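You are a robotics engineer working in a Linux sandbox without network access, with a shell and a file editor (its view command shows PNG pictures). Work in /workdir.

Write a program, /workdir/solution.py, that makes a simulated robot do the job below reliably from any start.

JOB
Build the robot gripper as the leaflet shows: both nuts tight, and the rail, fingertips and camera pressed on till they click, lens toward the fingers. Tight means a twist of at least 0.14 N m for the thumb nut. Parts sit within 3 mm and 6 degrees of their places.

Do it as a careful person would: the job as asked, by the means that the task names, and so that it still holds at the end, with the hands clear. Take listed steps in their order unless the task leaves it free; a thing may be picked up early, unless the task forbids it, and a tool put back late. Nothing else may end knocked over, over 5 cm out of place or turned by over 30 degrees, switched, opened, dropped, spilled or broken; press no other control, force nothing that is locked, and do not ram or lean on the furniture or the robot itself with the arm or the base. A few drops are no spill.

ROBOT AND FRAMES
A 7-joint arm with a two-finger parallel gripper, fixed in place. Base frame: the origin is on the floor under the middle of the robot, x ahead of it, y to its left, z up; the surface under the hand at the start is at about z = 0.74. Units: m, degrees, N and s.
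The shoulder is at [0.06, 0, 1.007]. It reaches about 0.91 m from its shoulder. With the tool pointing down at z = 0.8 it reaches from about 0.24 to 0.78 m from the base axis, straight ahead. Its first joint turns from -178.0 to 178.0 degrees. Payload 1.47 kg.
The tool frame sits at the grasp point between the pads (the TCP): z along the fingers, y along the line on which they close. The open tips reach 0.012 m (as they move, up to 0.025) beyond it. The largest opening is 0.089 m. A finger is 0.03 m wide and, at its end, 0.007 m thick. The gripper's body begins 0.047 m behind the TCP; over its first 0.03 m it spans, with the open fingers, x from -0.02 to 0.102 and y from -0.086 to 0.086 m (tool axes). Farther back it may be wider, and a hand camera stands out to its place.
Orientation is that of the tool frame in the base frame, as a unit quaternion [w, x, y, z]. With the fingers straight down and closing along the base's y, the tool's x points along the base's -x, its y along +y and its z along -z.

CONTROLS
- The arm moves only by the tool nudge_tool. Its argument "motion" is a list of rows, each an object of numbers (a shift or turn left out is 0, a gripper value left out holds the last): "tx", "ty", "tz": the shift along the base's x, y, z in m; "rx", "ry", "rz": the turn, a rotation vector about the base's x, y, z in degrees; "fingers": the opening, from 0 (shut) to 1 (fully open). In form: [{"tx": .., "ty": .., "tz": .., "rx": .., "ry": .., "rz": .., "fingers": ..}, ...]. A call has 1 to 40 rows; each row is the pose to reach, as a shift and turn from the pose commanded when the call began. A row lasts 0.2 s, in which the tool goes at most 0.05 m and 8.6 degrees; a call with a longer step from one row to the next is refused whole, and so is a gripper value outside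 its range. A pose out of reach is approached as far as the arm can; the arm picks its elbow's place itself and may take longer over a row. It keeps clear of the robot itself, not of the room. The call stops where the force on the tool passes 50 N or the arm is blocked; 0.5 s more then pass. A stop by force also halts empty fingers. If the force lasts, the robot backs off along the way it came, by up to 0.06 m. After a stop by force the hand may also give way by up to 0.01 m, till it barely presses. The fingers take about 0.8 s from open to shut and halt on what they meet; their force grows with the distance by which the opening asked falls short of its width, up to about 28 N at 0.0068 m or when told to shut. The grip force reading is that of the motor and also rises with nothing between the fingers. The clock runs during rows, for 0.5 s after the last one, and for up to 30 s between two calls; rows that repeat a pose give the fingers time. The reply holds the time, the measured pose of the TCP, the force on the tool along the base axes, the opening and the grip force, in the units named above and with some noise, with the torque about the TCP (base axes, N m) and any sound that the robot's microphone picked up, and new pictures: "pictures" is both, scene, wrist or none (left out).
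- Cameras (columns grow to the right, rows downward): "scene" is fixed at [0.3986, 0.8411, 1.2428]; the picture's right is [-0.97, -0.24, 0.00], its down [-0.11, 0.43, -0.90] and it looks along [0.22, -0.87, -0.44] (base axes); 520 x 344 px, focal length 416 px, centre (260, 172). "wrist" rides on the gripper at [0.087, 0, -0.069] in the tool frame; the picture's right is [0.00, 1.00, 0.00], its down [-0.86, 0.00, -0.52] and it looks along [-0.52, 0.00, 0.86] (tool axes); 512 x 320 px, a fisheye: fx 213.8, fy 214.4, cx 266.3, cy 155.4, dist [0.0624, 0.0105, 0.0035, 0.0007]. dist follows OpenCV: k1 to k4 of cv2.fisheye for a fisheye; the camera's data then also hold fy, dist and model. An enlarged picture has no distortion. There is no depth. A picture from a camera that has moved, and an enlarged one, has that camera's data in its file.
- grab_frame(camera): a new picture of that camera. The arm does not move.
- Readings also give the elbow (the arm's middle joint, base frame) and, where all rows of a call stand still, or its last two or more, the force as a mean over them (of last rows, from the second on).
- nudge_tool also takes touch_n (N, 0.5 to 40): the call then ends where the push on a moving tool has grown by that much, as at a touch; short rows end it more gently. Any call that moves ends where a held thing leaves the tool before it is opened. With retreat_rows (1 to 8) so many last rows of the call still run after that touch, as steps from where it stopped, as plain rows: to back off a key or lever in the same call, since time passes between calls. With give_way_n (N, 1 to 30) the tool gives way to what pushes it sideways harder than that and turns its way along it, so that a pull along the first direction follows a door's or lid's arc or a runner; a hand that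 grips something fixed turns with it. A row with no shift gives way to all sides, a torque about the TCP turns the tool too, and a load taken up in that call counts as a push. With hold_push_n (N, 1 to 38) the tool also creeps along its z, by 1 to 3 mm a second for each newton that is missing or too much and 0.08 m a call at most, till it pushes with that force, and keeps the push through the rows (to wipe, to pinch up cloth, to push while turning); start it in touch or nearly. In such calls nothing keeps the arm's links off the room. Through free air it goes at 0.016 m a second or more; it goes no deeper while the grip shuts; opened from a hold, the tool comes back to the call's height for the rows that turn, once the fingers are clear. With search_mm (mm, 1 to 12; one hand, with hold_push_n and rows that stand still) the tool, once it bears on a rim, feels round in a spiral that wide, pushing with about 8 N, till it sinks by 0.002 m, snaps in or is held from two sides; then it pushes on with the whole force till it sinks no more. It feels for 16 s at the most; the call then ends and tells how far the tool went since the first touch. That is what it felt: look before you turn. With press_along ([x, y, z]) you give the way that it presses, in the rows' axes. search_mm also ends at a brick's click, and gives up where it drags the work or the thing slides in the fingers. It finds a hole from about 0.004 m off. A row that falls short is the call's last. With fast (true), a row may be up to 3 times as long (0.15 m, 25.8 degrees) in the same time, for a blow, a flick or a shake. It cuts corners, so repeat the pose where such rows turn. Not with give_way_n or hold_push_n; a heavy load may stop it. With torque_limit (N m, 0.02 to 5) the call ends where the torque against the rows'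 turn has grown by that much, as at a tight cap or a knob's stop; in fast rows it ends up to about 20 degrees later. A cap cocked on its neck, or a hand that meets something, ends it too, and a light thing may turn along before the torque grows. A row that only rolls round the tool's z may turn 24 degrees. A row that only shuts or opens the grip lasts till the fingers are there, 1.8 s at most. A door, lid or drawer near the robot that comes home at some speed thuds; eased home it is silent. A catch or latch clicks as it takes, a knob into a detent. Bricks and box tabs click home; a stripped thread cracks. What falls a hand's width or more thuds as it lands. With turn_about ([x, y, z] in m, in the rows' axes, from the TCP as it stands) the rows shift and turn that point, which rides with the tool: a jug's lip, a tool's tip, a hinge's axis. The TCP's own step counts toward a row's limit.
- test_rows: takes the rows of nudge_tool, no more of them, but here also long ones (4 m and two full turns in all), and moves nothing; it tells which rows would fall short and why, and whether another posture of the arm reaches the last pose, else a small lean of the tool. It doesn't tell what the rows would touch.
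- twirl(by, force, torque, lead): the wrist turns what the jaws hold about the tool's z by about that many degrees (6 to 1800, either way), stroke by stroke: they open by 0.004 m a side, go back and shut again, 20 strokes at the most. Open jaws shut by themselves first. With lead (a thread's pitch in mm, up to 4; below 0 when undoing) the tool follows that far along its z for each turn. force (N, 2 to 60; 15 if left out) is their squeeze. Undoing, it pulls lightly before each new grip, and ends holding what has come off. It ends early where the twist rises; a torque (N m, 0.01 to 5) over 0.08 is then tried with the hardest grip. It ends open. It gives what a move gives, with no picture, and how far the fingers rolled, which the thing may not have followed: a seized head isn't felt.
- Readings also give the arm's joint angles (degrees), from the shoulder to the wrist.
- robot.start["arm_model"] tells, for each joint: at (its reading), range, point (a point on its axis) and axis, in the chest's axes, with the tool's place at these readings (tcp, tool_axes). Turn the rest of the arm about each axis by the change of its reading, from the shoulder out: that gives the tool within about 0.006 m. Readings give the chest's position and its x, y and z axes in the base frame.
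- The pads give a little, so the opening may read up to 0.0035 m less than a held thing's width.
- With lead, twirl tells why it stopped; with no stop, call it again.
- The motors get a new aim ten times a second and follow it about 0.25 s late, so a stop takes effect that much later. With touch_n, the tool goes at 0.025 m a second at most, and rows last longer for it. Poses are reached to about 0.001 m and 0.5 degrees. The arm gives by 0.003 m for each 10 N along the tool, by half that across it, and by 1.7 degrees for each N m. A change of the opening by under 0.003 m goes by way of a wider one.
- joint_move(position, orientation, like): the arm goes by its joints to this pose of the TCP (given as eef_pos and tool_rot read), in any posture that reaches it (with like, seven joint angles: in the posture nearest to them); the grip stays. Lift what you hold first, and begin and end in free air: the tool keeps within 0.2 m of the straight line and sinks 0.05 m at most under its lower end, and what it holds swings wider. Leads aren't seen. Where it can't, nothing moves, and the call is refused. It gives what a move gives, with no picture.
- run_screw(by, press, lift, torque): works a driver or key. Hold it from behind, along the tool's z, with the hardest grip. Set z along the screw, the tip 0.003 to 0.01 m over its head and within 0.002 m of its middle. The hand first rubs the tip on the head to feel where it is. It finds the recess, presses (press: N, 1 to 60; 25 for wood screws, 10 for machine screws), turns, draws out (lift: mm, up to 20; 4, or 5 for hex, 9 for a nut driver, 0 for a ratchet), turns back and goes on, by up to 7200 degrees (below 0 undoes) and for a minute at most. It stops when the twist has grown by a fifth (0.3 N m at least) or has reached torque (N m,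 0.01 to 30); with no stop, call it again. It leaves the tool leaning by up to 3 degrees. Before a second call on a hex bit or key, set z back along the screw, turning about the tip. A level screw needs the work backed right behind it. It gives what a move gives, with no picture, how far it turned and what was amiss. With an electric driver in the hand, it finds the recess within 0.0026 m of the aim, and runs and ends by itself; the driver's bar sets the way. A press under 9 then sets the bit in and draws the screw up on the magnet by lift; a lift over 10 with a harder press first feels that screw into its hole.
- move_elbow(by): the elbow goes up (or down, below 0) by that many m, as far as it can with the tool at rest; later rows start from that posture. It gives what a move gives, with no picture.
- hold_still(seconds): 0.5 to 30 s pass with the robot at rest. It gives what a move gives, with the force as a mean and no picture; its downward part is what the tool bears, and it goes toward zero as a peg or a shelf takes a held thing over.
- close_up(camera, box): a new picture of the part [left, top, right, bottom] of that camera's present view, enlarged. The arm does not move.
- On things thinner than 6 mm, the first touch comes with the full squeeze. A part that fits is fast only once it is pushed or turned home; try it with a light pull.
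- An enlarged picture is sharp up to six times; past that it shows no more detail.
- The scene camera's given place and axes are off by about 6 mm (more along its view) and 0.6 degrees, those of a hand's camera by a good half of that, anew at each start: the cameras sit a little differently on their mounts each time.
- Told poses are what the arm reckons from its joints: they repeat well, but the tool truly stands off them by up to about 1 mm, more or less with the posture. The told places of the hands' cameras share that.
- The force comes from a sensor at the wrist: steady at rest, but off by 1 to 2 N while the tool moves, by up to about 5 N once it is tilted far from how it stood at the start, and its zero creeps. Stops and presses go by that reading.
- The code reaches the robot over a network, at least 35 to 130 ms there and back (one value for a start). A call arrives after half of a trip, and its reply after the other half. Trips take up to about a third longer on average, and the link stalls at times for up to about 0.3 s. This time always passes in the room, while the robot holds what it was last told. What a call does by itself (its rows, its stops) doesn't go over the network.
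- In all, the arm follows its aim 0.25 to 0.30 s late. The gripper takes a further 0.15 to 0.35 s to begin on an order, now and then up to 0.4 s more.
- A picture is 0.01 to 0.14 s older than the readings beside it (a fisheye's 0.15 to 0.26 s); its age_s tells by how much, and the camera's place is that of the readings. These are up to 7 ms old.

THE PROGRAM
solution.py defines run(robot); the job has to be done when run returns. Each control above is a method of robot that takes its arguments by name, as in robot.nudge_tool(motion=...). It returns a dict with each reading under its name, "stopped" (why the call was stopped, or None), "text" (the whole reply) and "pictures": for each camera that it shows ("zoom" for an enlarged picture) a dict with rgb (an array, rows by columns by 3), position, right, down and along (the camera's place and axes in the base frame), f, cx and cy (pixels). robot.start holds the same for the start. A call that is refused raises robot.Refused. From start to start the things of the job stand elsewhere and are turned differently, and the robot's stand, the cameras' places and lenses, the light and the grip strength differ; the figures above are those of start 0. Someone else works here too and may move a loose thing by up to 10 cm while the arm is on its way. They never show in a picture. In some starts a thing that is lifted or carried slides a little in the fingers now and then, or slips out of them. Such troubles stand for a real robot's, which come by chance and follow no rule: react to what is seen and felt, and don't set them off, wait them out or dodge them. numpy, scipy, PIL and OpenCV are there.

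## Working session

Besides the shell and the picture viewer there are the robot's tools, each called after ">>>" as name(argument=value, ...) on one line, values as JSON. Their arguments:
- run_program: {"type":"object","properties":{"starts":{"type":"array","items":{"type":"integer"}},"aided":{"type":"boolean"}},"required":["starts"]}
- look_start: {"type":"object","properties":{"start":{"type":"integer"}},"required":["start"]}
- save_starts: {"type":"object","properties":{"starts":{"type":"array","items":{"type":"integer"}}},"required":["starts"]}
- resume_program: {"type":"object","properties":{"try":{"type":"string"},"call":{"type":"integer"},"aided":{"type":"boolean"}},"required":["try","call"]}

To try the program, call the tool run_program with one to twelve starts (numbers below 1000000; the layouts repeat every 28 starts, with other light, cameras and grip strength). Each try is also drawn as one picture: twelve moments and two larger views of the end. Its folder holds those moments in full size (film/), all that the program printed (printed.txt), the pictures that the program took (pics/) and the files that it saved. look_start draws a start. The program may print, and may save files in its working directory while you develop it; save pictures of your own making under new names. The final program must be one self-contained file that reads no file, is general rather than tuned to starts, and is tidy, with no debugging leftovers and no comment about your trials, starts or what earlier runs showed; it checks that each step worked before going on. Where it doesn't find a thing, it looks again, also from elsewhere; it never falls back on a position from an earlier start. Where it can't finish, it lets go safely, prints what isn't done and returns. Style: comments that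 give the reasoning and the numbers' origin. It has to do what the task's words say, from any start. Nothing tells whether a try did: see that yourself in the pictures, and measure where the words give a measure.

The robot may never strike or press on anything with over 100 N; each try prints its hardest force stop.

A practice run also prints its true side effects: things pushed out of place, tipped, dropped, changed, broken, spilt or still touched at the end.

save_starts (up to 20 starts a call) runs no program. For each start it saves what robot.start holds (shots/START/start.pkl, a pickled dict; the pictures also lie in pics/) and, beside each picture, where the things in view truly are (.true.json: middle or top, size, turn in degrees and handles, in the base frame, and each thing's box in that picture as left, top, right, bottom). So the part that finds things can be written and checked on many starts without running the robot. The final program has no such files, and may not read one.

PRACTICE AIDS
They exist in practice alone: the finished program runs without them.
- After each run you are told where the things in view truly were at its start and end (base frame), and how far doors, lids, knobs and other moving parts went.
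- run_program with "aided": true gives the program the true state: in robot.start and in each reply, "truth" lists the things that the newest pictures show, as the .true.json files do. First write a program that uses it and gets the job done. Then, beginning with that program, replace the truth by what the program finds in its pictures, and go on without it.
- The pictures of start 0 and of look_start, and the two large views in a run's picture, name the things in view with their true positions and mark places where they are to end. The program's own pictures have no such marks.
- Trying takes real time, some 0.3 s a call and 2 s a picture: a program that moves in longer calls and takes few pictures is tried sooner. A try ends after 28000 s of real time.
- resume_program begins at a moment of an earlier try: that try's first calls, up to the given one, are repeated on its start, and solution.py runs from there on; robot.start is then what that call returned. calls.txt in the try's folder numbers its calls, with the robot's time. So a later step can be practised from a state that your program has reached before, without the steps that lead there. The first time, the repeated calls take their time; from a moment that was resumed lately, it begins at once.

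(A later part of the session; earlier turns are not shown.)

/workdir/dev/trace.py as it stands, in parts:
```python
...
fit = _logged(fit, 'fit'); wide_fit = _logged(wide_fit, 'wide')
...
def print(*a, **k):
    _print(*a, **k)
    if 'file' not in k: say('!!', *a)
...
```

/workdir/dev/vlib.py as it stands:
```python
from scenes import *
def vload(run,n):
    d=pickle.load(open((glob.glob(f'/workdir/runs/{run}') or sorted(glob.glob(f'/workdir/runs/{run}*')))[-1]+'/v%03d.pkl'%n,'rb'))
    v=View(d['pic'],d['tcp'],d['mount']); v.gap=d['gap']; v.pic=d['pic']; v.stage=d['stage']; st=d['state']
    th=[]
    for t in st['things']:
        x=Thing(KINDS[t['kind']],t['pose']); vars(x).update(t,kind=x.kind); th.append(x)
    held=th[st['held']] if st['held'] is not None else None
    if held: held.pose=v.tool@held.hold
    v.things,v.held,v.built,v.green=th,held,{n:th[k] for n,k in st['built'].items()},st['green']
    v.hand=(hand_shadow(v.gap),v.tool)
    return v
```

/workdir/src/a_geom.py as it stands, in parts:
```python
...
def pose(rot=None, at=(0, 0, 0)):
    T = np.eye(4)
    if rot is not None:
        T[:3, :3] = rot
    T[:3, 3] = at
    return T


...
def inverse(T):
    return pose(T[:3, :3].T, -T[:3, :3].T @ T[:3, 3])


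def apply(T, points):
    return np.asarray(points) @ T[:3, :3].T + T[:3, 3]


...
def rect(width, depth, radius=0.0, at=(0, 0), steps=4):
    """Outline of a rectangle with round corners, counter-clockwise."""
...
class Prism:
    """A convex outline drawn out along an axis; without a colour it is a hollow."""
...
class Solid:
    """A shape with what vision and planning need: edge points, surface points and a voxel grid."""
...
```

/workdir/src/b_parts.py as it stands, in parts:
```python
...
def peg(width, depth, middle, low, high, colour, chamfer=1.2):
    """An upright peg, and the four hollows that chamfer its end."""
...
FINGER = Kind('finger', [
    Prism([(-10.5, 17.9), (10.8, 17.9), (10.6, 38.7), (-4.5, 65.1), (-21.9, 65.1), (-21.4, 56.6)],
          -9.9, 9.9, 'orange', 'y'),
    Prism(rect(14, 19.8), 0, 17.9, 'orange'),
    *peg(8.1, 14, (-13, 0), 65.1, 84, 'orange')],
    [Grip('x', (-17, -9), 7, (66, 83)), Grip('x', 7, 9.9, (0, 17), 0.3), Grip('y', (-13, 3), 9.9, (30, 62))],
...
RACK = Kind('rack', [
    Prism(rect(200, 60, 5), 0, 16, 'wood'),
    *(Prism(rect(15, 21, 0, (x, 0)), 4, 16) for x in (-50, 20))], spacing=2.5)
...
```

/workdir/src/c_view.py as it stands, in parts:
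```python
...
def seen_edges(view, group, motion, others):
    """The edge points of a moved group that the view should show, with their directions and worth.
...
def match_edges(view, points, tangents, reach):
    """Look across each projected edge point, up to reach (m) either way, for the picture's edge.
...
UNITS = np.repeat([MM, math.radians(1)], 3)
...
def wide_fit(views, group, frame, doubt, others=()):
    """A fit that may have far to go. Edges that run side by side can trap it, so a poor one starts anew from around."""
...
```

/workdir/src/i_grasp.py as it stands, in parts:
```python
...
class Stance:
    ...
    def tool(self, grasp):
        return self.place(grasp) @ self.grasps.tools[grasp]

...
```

```bash
cd /workdir/dev; cat > t_refine.py <<'E'
from vlib import *
from scipy.spatial import cKDTree
def refine(kind,make,p0,views,names):
    p=np.array(p0,float)
    for it in range(4):
        S=Solid(make(*p)); tree=cKDTree(S.points); J=[]
        for j in range(len(p)):
            q=p.copy(); q[j]+=.02; S2=Solid(make(*q)); d,k=cKDTree(np.c_[S2.points,S2.tangents*.002]).query(np.c_[S.points,S.tangents*.002])
            J.append((S2.points[k]-S.points)/.02*(d<1e-4)[:,None])
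        J=np.array(J); H=np.eye(len(p))/.5**2; g=-(p-p0)/.5**2; shares=[]
        for rec in views:
            v,T,oth=rec; c=apply(T,kind.centre)
            r=fit([v],[(S,T)],pose(at=c),(1,1,.5,.5,.5,1),(1.5,1,.8,.8),oth); T=rec[1]=r.motion@T; shares.append(r.share)
            P,t,w=seen_edges(v,[(S,T)],np.eye(4),oth); off,ac,wt=match_edges(v,P,t,.001)
            wt=wt*w/(1+(off/.0005)**2)**2/(.00025)**2*min(1,30/len(P))
            k=tree.query(apply(inverse(T),P))[1]
            A=np.einsum('jnk,nk->nj',J[:,k]@T[:3,:3].T,ac); B=np.c_[ac,np.cross(P-c,ac)]
            Hb=B.T@(B*wt[:,None])+np.diag((np.array([1,1,.5,.5,.5,1])*UNITS)**-2.); C=A.T@(B*wt[:,None])
            H+=A.T@(A*wt[:,None])-C@np.linalg.solve(Hb,C.T); g+=A.T@(wt*off)-C@np.linalg.solve(Hb,B.T@(wt*off))
        print(it,'share mean %.3f min %.2f'%(np.mean(shares),min(shares)),p.round(2))
        p+=np.linalg.solve(H,g)
    print(dict(zip(names.split(),p.round(2).tolist())))
def gather(kind,most=60):
    out=[]
    for d in sorted(glob.glob('/workdir/runs/01[6-9]_start*')):
        run=d.split('/')[-1]; L=open(d+'/trace.txt').read()
        for n in sorted({int(x) for x in re.findall(r'wide v(\d+) %s: share (?:0\.[6-9]|1)'%kind.name,L)})[:14]:
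            v=vload(run,n); th=v.held or min([t for t in v.things if t.kind is kind and not t.built],key=lambda t:np.linalg.norm(t.middle-v.tool[:3,3]))
            oth=[v.hand]+([(t.kind,t.pose) for t in v.things if t.kind is RACK])
            r=wide_fit([v],[(kind,th.pose)],pose(at=th.middle),(3,3,1 if v.held else .02,1,1,3),oth)
            if r.share>.62: out.append([v,r.motion@th.pose,oth])
    return out[::max(1,len(out)//most)]
if __name__=='__main__':
    V=gather(FINGER); print(len(V))
    def make(a,b,c,cz,d,e,f,fz,z1,z2,t,w,pt,z0,pw,pd,px,z3):
        return [Prism([(a,z1),(b,z1),(c,cz),(d,z2),(e,z2),(f,fz)],-t,t,'o','y'),Prism(rect(w,pt),z0,z1,'o'),*peg(pw,pd,(px,0),z2,z3,'o')]
    refine(FINGER,make,[-10.5,10.8,10.6,38.7,-4.5,-21.9,-21.4,56.6,17.9,65.1,9.9,14,19.79,0,8.1,14,-13,84],V,'a b c cz d e f fz z1 z2 t w pt z0 pw pd px z3')
E
python t_refine.py
```

```text
55
0 share mean 0.883 min 0.71 [-10.5   10.8   10.6   38.7   -4.5  -21.9  -21.4   56.6   17.9   65.1    9.9   14.    19.79   0.     8.1   14.   -13.    84.  ]
1 share mean 0.895 min 0.66 [-10.68  10.64  10.76  38.59  -4.48 -21.82 -21.45  56.85  17.99  65.08   9.85  13.95  19.96   0.04   8.07  14.02 -12.94  83.94]
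2 share mean 0.898 min 0.66 [-10.72  10.61  10.84  38.57  -4.42 -21.76 -21.46  56.91  18.01  65.07   9.83  13.94  20.     0.04   8.07  14.01 -12.88  83.87]
3 share mean 0.898 min 0.67 [-10.73  10.61  10.9   38.56  -4.37 -21.72 -21.45  56.91  18.02  65.06   9.81  13.94  20.01   0.04   8.07  14.   -12.83  83.81]
{'a': -10.74, 'b': 10.61, 'c': 10.93, 'cz': 38.57, 'd': -4.32, 'e': -21.68, 'f': -21.45, 'fz': 56.92, 'z1': 18.02, 'z2': 65.06, 't': 9.8, 'w': 13.95, 'pt': 20.0, 'z0': 0.06, 'pw': 8.07, 'pd': 13.99, 'px': -12.79, 'z3': 83.71}
```

```bash
cd /workdir && wc -l src/*.py && cat mk.sh
```

```text
   202 src/a_geom.py
   149 src/b_parts.py
   165 src/c_view.py
    77 src/d_hand.py
   164 src/e_arm.py
    67 src/f_table.py
   196 src/g_find.py
   121 src/h_room.py
   167 src/i_grasp.py
   216 src/j_scene.py
   155 src/k_plan.py
    48 src/l_steps.py
   120 src/m_work.py
   292 src/n_build.py
  2139 total
#!/bin/bash
# mk.sh [RESUME state path] [UNTIL] [extra dev file]: traced dev build.   ./mk.sh final : the plain program
cd /workdir
if [ "$1" = final ]; then cat src/*.py > solution.py
else (cat src/*.py; echo "RESUME='${1:+/workdir/$1}'; UNTIL=${2:-99}"; [ -n "$3" ] && cat dev/$3; cat dev/trace.py) > solution.py; fi
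python -m py_compile solution.py && rm -rf __pycache__
```

```bash
cd /workdir && cat src/l_steps.py src/m_work.py
```

```text
# ---------------------------------------------------------------------------
# The leaflet's steps
# ---------------------------------------------------------------------------

# Each part has its seat on a host (mm) and goes in by depth (mm); the hand may lean so far (degrees) there.
Step = collections.namedtuple('Step', 'name kind host seat depth lean')
# A link joins one of the crank's pins to a slider's; with the slider at x = 61 mm they are 46 mm apart, as its holes are.
CRANK_PIN, SLIDER_PIN = np.array([0, 18, 10]) * MM, np.array([-16, 8, 10]) * MM
STEPS = [
    Step('housing', HOUSING, 'foot', at(z=16), 16, 10),
    Step('first nut', NUT, 'foot', at(62, 0, 22), 10, 0),
    Step('second nut', NUT, 'foot', at(-62, 0, 22), 10, 0),
    Step('servo', SERVO, 'housing', at(z=6), 30, 10),
    Step('rail', RAIL, 'servo', at(z=30), 10, 10),
    Step('crank', CRANK, 'servo', at(z=40), 14, 10),
    Step('first slider', SLIDER, 'rail', at(60.7, 0, 10), 6, 10),
    Step('second slider', SLIDER, 'rail', at(-60.7, 0, 10, 180), 6, 10),
    Step('first link', LINK, 'first slider', None, 11, 10),
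    Step('second link', LINK, 'second slider', None, 11, 10),
    Step('first finger', FINGER, 'first slider', at(10, 0, 10), 18, 50),
    Step('second finger', FINGER, 'second slider', at(10, 0, 10), 18, 50),
    Step('first fingertip', FINGERTIP, 'first finger', at(-13, 0, 66), 18, 10),
    Step('second fingertip', FINGERTIP, 'second finger', at(-13, 0, 66), 18, 10),
    Step('post', POST, 'housing', at(0, 44, 6), 18, 30),
    Step('camera', CAMERA, 'post', at(0, 14, 82), 12, 10)]
CLICKING = (RAIL, FINGERTIP, CAMERA)

# How a seated part can be off its seat, with 0.3 to 0.6 mm of clearance: along x and y (mm), tilted, turned (degrees).
SLACK = {FOOT: (0.3, 0.3, 0.01, 0.15), HOUSING: (0.3, 0.3, 0.01, 0.2), NUT: (0.3, 0.3, 0.1, 0.01),
         SERVO: (0.3, 0.3, 0.2, 0.7), RAIL: (0.4, 0.4, 0.02, 0.7), CRANK: (0.3, 0.3, 0.05, 2),
         SLIDER: (1.5, 0.4, 0.05, 0.7), LINK: (0.7, 0.5, 0.1, 1), FINGER: (0.5, 0.3, 0.8, 1),
         FINGERTIP: (0.5, 0.5, 0.7, 1.5), POST: (0.2, 0.2, 1, 1), CAMERA: (0.7, 0.7, 1, 1.5)}


def link_pins(step, poses):
    """The two pins for a link: of the crank's two, the one on the same side as the slider's."""
    slider = apply(poses[step.host], SLIDER_PIN)
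    return min(apply(poses['crank'], [CRANK_PIN * (1, s, 1) for s in SIDES]), key=lambda p: math.dist(p, slider)), slider


def seat_of(step, poses):
    """Where a step's part belongs, given the poses of the parts before it by their steps' names."""
    if step.kind is LINK:
        a, b = link_pins(step, poses)
        return pose(turn('z', heading(b - a)), (a + b) / 2)
    return poses[step.host] @ step.seat


# ---------------------------------------------------------------------------
# Taking parts and setting them down
# ---------------------------------------------------------------------------

# From this far back along the fingers (mm) the camera sees a part past the fingertips.
HOVER = 55


class Handler:
    """Moves single parts about the table."""

    def __init__(self, robot):
        self.arm = Arm(robot)
        self.scene = Scene(self.arm, robot.start['pictures'])

    def approach(self, thing, tool, gap):
        """Hover, see where the part truly is, and bring the fingers to it. Returns the tool's pose aimed at."""
        arm, planned = self.arm, thing.pose
        self.scene.travel(tool @ at(z=-HOVER), gap)
        self.scene.locate(thing)
        if apart(thing.kind, planned, thing.pose) > 0.005 or angle_between(planned, thing.pose) > 6:
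            raise Trouble(f'the {thing.kind.name} lies otherwise than it seemed')
        tool = thing.pose @ inverse(planned) @ tool
        arm.creep([tool @ at(z=-40), tool], 4, 4)
        if math.dist(arm.tool[:3, 3], tool[:3, 3]) > 0.002:
            self.back_out(thing, tool, gap)
            raise Trouble(f'the fingers stopped short of the {thing.kind.name}')
        return tool

    def back_out(self, thing, tool, gap):
        """Give up a grasp, and see to it that the next try is another one."""
        thing.failed.append(inverse(thing.pose) @ tool)
        self.arm.grip(gap)
        self.arm.follow([self.arm.tool @ at(z=-40)], pace=0.5)

    def take(self, move):
        arm, thing = self.arm, move.thing
        planned = inverse(thing.pose) @ move.tool
        tool = self.approach(thing, move.tool, move.opening)
        arm.grip(0)
        # The pads give, so the gap may read up to 3.5 mm less than the width.
        if not -0.004 < arm.gap - move.width < 0.002:
            self.back_out(thing, thing.pose @ planned, move.opening)
            raise Trouble(f'the fingers did not close on the {thing.kind.name}')
        # The pads centre the part and square it up; within their plane it stays as it lay.
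        off = inverse(arm.tool) @ tool
        thing.hold = pose(turn('y', math.degrees(rotvec(off[:3, :3])[1])), off[:3, 3] * (1, 0, 1)) @ move.hold
        thing.width, self.scene.held = arm.gap, thing
        # What stands in a slot or socket comes out straight up, and slowly.
        sunk = -self.scene.relief().above(thing.corners, 1)
        if sunk > 0.003 and arm.creep([shifted(arm.tool, (min(sunk, 0.03) + 0.003) * UP)], 15):
            self.scene.check_hold()
            self.let_go()
            raise Trouble(f'the {thing.kind.name} is stuck')
        self.scene.check_hold()

    def held_corners(self):
        held = self.scene.held
        return apply(self.arm.tool @ held.hold, held.kind.corners)

    def measure_hold(self, view):
        """See how the part sits in the fingers.

        One picture tells its distance only to about 1 mm, so its depth in the fingers is left as the arm
        found it, unless the picture shows a slide of more than that.
        """
        arm, thing = self.arm, self.scene.held
        others = self.scene.around(thing)
        frame, group = arm.tool @ at(z=tip_reach(arm.gap) / MM - 8), [(thing.kind, thing.pose)]
        firm = fit([view], group, frame, (1, 0.2, 0.1, 0.2, 0.6, 0.3), (3, *FINE), others)
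        slid = wide_fit([view], group, frame, (3, 0.2, 3, 0.4, 6, 0.6), others)
        differ = np.linalg.norm(apply(firm.motion, thing.corners) - apply(slid.motion, thing.corners), axis=1).mean()
        result = slid if slid.share > firm.share + (0.1 if differ < 1.8 * MM else -0.01) else firm
        if result.share < SEEN:
            raise Trouble(f'the {thing.kind.name} does not sit in the fingers as it should')
        thing.hold = inverse(arm.tool) @ result.motion @ thing.pose

    def let_go(self):
        arm, thing = self.arm, self.scene.held
        thing.pose, self.scene.held = arm.tool @ thing.hold, None
        arm.grip(thing.width + PLAY)
        arm.follow([arm.tool @ at(z=-35)], pace=0.5)

    def set_down(self, place, look=True):
        scene, arm, thing = self.scene, self.arm, self.scene.held
        scene.travel(raised(place @ inverse(thing.hold), 14))
        if look:
            self.measure_hold(arm.look(self.held_corners(), 130))
        tool = place @ inverse(thing.hold)
        if not arm.creep([raised(tool, 14), raised(tool, 3)], 3, 2):
            arm.creep([raised(tool, -8)], 2, 0.6)
        scene.check_hold()
        if look and arm.tool[2, 3] - tool[2, 3] > 0.006:
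            scene.blocked.append(np.r_[place[:2, 3], TABLE_Z])
            raise Trouble(f'the {thing.kind.name} met something where it was to be set down')
        self.let_go()
        thing.pose, thing.level = place, True

    def put_aside(self):
        """Free the hand after some trouble. If the part's hold is in doubt, it is set down by touch alone."""
        scene = self.scene
        for look in (True, False):
            place = scene.held and plan_rest(scene, scene.held)
            try:
                if place is not None:
                    self.set_down(place, look)
            except Trouble as trouble:
                print(f'While setting a part down: {trouble}.')
        if scene.held:
            raise Trouble(f'there is no place to set the {scene.held.kind.name} down')

    def drag(self, drag):
        arm, thing = self.arm, drag.thing
        tool = self.approach(thing, drag.tool, 0)
        arm.creep([shifted(tool, drag.pull)], 10, 4)
        self.scene.lose(thing, [thing.middle + arm.tool[:3, 3] - tool[:3, 3]])
        clear = shifted(arm.tool, -0.003 * unit(drag.pull))
        arm.follow([clear, clear @ at(z=-40), raised(clear @ at(z=-40), 50)], pace=0.4)
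```

```bash
cd /workdir && cat src/n_build.py
```

```text
# ---------------------------------------------------------------------------
# Building
# ---------------------------------------------------------------------------

# The nuts must take 0.14 N m; the rest is for what the wrist's sensor and side loads add.
TWIST = 0.2
# A nut sinks 8 mm in 6.5 turns.
PITCH = 1.25
# The arm finds a seat's height to about 1 mm and the shallowest seat is 6 mm deep, so this (m) tells in from out.
SEATED = 0.0025


class Builder(Handler):
    def __init__(self, robot):
        super().__init__(robot)
        self.built = {}

    def poses(self):
        """Where each step's part is or will be."""
        poses = {name: thing.pose for name, thing in self.built.items()}
        for step in STEPS:
            poses.setdefault(step.name, seat_of(step, poses))
        return poses

    def seat(self, step):
        return seat_of(step, self.poses())

    def ahead(self, step):
        """The shapes still to be built before this step."""
        poses = self.poses()
        return [(other.kind, poses[other.name]) for other in STEPS[:STEPS.index(step)] if other.name not in self.built]

    # Seeing the work

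    def measure_build(self, view, about):
        """Find the work as a whole. It stands flat on the table, which settles its height."""
        built = list(self.built.values())
        frame = pose(self.built['foot'].pose[:3, :3], about)
        result = wide_fit([view], [(t.kind, t.pose) for t in built], frame, (2, 2, 0.01, 0.01, 0.01, 0.7),
                          self.scene.around(*built))
        if result.share < SEEN:
            if len(built) == 1:
                self.scene.lose(self.built.pop('foot'), [built[0].middle])
            raise Trouble('the work is not where it was')
        for thing in built:
            thing.pose = result.motion @ thing.pose

    def measure_part(self, view, thing):
        """Find a seated part within its slack. True if the picture shows it there."""
        x, y, tilt, spin = SLACK[thing.kind]
        result = fit([view], [(thing.kind, thing.pose)], thing.pose, (x, y, 0.02, tilt, tilt, spin), (2.5, *FINE),
                     self.scene.around(thing))
        if result.share > SEEN and result.count > 15:
            thing.pose = result.motion @ thing.pose
            return True
        return False

    def hosts(self, step):
        return [self.built[name] for name in (step.host, *['crank'] * (step.kind is LINK))]

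    def view_seat(self, step):
        """Take a picture of a seat and of what the hand holds, and measure the work and the seat's hosts in it."""
        seat = self.seat(step)
        corners = [apply(seat, step.kind.corners), *([self.held_corners()] if self.scene.held else [])]
        view = self.arm.look(np.vstack(corners), 160)
        if self.scene.held:
            self.measure_hold(view)
        self.measure_build(view, seat[:3, 3])
        for host in self.hosts(step):
            self.measure_part(view, host)
        return view

    def confirm(self, thing, step):
        """Count a part that was let go as built, once a picture shows it in its seat."""
        scene = self.scene
        thing.pose = self.seat(step)
        for angle in (None, 90, -90, 180):
            if angle is not None:
                tool = raised(pose(turn('z', angle) @ self.built['foot'].pose[:3, :3] @ turn('z', 90) @ DOWN,
                                   np.r_[thing.middle[:2], thing.corners[:, 2].max()]), 70)
                if not np.isfinite(strain(tool[None])[0]) or scene.relief().spare(tool[None], 0.06, 0.06)[0] < 0.005:
                    continue
                scene.travel(tool, 0.06)
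            view = self.view_seat(step)
            thing.pose = self.seat(step)
            if self.measure_part(view, thing):
                thing.built, self.built[step.name] = True, thing
                return
        scene.lose(thing, [thing.middle])
        raise Trouble(f'the {thing.kind.name} is not to be seen in its seat')

    # Putting parts in

    def line_up(self, step, twin):
        """Bring the held part just over its seat. Returns the tool's pose that has it seated."""
        scene, arm, thing = self.scene, self.arm, self.scene.held
        for _ in range(3):
            self.view_seat(step)
            tool = self.seat(step) @ twin @ inverse(thing.hold)
            width = round(thing.width, 3)
            if strain(tool[None])[0] == np.inf or scene.relief().spare(tool[None], width, width + PLAY)[0] < -0.3 * MM:
                raise Trouble(f'as the {thing.kind.name} is held, the hand has no room at its seat')
            if step.kind is NUT and (lean_of(tool) > 2 or np.linalg.norm(thing.hold[:2, 3]) > 0.0015):
                raise Trouble('the nut is held off the axis that it is to turn about')
            far = math.dist(arm.tool[:2, 3], tool[:2, 3]) > 0.003 or angle_between(arm.tool, tool) > 3
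            arm.follow([raised(tool, step.depth + 8)] + [raised(tool, step.depth + 3)] * (not far), pace=0.3)
            scene.check_hold()
            if not far:
                return tool
        raise Trouble(f'the {thing.kind.name} will not line up with its seat')

    def insert(self, step, twin, reach):
        """Lower the held part into its seat, feeling for it up to reach (mm) aside. True if it is home."""
        scene, arm, thing = self.scene, self.arm, self.scene.held
        tool = self.line_up(step, twin)
        heard = len(arm.sounds)
        arm.creep([raised(tool, -3)], 4, 1.25)
        scene.check_hold()
        if step.kind is NUT:
            return abs(arm.tool[2, 3] - tool[2, 3] - 0.0085) < 0.003
        if arm.tool[2, 3] - tool[2, 3] > SEATED:
            arm.feel(12 if step.kind in CLICKING else 9, reach)
            scene.check_hold()
        # A press far out on the rail levers it off its catch from about 20 N on, so it grows by steps.
        for push in (8, 12, 16, 20):
            if step.kind in CLICKING and arm.sounds[heard:][-1:] != ['snap'] and arm.tool[2, 3] - tool[2, 3] < 0.006:
                arm.creep([raised(arm.tool, -12)], push, 0.6)
        if abs(arm.tool[2, 3] - tool[2, 3]) > SEATED or (step.kind in CLICKING and 'snap' not in arm.sounds[heard:]):
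            return False
        if step.kind is SLIDER:
            # It drops into the channel anywhere along the rail, but its link needs it within 1 mm.
            along = self.seat(step)[:3, 0]
            off = (tool[:3, 3] - arm.tool[:3, 3]) @ along
            if abs(off) > 0.6 * MM:
                arm.creep([raised(shifted(arm.tool, off * along), 0.3)], 3, 0.6)
        return True

    def put_in(self, step, twin):
        scene, arm, thing = self.scene, self.arm, self.scene.held
        scene.travel(raised(self.seat(step) @ twin @ inverse(thing.hold), step.depth + 8))
        for reach in (3, 4, 5):
            if self.insert(step, twin, reach):
                break
            self.withdraw(step)
        else:
            raise Trouble(f'the {thing.kind.name} does not go in')
        if step.kind is NUT:
            self.screw(step)
        else:
            self.let_go()
        self.confirm(thing, step)

    def withdraw(self, step):
        """Lift the held part till it is clear of its seat. After a press the arm first has to give up its lead."""
        arm = self.arm
        for _ in range(4):
            lift = self.seat(step)[2, 3] + (step.depth + 8) * MM - self.held_corners()[:, 2].min()
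            if lift > 0.002:
                arm.creep([shifted(arm.tool, lift * UP)], 20)
                self.scene.check_hold()

    def screw(self, step):
        """Run the nut that stands on its stud down and tighten it."""
        scene, arm, nut = self.scene, self.arm, self.scene.held
        nut.pose, scene.held = arm.tool @ nut.hold, None
        for _ in range(7):
            stop = arm.call('twirl', by=1800, force=20, torque=TWIST, lead=PITCH)['stopped']
            view = self.view_seat(step)
            seat = self.seat(step)
            height = (arm.tool @ nut.hold)[2, 3] - seat[2, 3]
            start = shifted(seat, max(0, height) * UP)
            result = wide_fit([view], [(NUT, start)], start, (0.2, 0.2, 3, 0.1, 0.1, 0.01), scene.around(nut))
            if result.share < SEEN:
                arm.follow([raised(arm.tool, 35)], pace=0.5)
                scene.lose(nut, [nut.middle])
                raise Trouble('the nut has come off its stud')
            nut.pose = result.motion @ start
            height = nut.pose[2, 3] - seat[2, 3]
            if 'twist' in str(stop) and height < 0.0015:
                arm.follow([raised(arm.tool, 35)], pace=0.5)
                return
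            # The fingers follow the thread blindly, so they are put back in their place on the nut.
            place = seat[:3, 3] + (height + abs(nut.hold[2, 3])) * UP
            arm.creep([pose(arm.tool[:3, :3], place)], 3, 1)
        arm.follow([raised(arm.tool, 35)], pace=0.5)
        raise Trouble('the nut does not come tight')

    # Choosing what to do next

    def find_missing(self, kind):
        """Look for whatever was lost, and for a part of this kind if none is at hand."""
        scene = self.scene
        if len(scene.hints) or not scene.of(FOOT) or not any(not thing.built for thing in scene.of(kind)):
            scene.search()
        if not scene.of(FOOT):
            raise Trouble('the foot is not to be found')
        if 'foot' not in self.built:
            foot = self.built['foot'] = scene.of(FOOT)[0]
            # The foot is the same both ways round. With the post on the far side, the arm needn't reach over it.
            foot.pose = foot.pose @ at(yaw=180 * (foot.pose[:3, 1] @ (foot.middle - SHOULDER) < 0))
            foot.built = True

    def early_move(self, thing):
        """A move to a stop for a part whose turn has not come, or None."""
        step = [step for step in STEPS if step.kind is thing.kind][-1]
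        return plan_move(self.scene, thing, self.seat(step), step.lean, ahead=self.ahead(step))

    def make_way(self, thing):
        """For a part that can't be taken: move what keeps the hand from it, or drag it nearer, or clear a lane for that."""
        scene = self.scene
        lane = thing.middle + 0.06 * unit((SHOULDER - thing.middle) * (1, 1, 0))
        near = sorted((other for other in scene.loose() if other is not thing and math.dist(other.middle, lane) < 0.22),
                      key=lambda other: np.linalg.norm(other.corners - lane, axis=1).min())[:5]
        blockers = [other for other in near if can_take(thing, scene.relief(thing, other))]
        drag = plan_drag(scene, thing)
        if drag:
            return self.drag(drag)
        for other in blockers + near:
            move = self.early_move(other)
            if move:
                self.take(move)
                return self.set_down(move.stop)
        raise Trouble(f'there is no way to take the {thing.kind.name}')

    def fetch_early(self):
        """Move a part that the growing work would put out of reach. True if there was one."""
        scene = self.scene
        for step in STEPS[5:]:
            for thing in [thing for thing in scene.loose() if thing.kind is step.kind]:
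                later = Relief([shape for shape in scene.shapes(thing) if not shape[0].grips] + self.ahead(step), scene.table)
                if not can_take(thing, later):
                    move = self.early_move(thing)
                    if move:
                        self.take(move)
                        self.set_down(move.stop)
                    else:
                        self.make_way(thing)
                    return True
        return False

    def advance(self, step, tries):
        """One move toward a step. Each earlier try makes one more regrasp less welcome."""
        scene = self.scene
        self.find_missing(step.kind)
        if scene.held:
            self.put_aside()
        if step is STEPS[0] and tries < 6 and self.fetch_early():
            return
        parts = [thing for thing in scene.loose() if thing.kind is step.kind]
        if not parts:
            raise Trouble(f'no {step.kind.name} is to be found')
        moves = [plan_move(scene, thing, self.seat(step), step.lean, min(tries, 2)) for thing in parts]
        if not any(moves):
            return self.make_way(parts[tries % len(parts)])
        move = min(filter(None, moves), key=lambda move: move.cost)
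        self.take(move)
        if move.stop is None:
            self.put_in(step, move.twin)
        else:
            self.set_down(move.stop)

    def do(self, step):
        for tries in range(16):
            try:
                self.advance(step, tries)
            except Trouble as trouble:
                print(f'At the {step.name}: {trouble}.')
            if step.name in self.built:
                return True
        return False

    def finish(self):
        """Free the hand and take it well clear of the work."""
        scene = self.scene
        if scene.held:
            self.put_aside()
        bearing = np.clip(self.arm.numbers()[0], -45, 45)
        scene.travel(from_polar((bearing, 0.3, 1.05, 0, 0, 0)), FULL_GAP)


def run(robot):
    builder = Builder(robot)
    try:
        builder.scene.survey()
        all(step.name in builder.built or builder.do(step) for step in STEPS)
        builder.finish()
    except Trouble as trouble:
        print(f'Stopped: {trouble}.')
    left = [step.name for step in STEPS if step.name not in builder.built]
    print('Not done: ' + ', '.join(left) + '.' if left else 'The gripper is built.')
```

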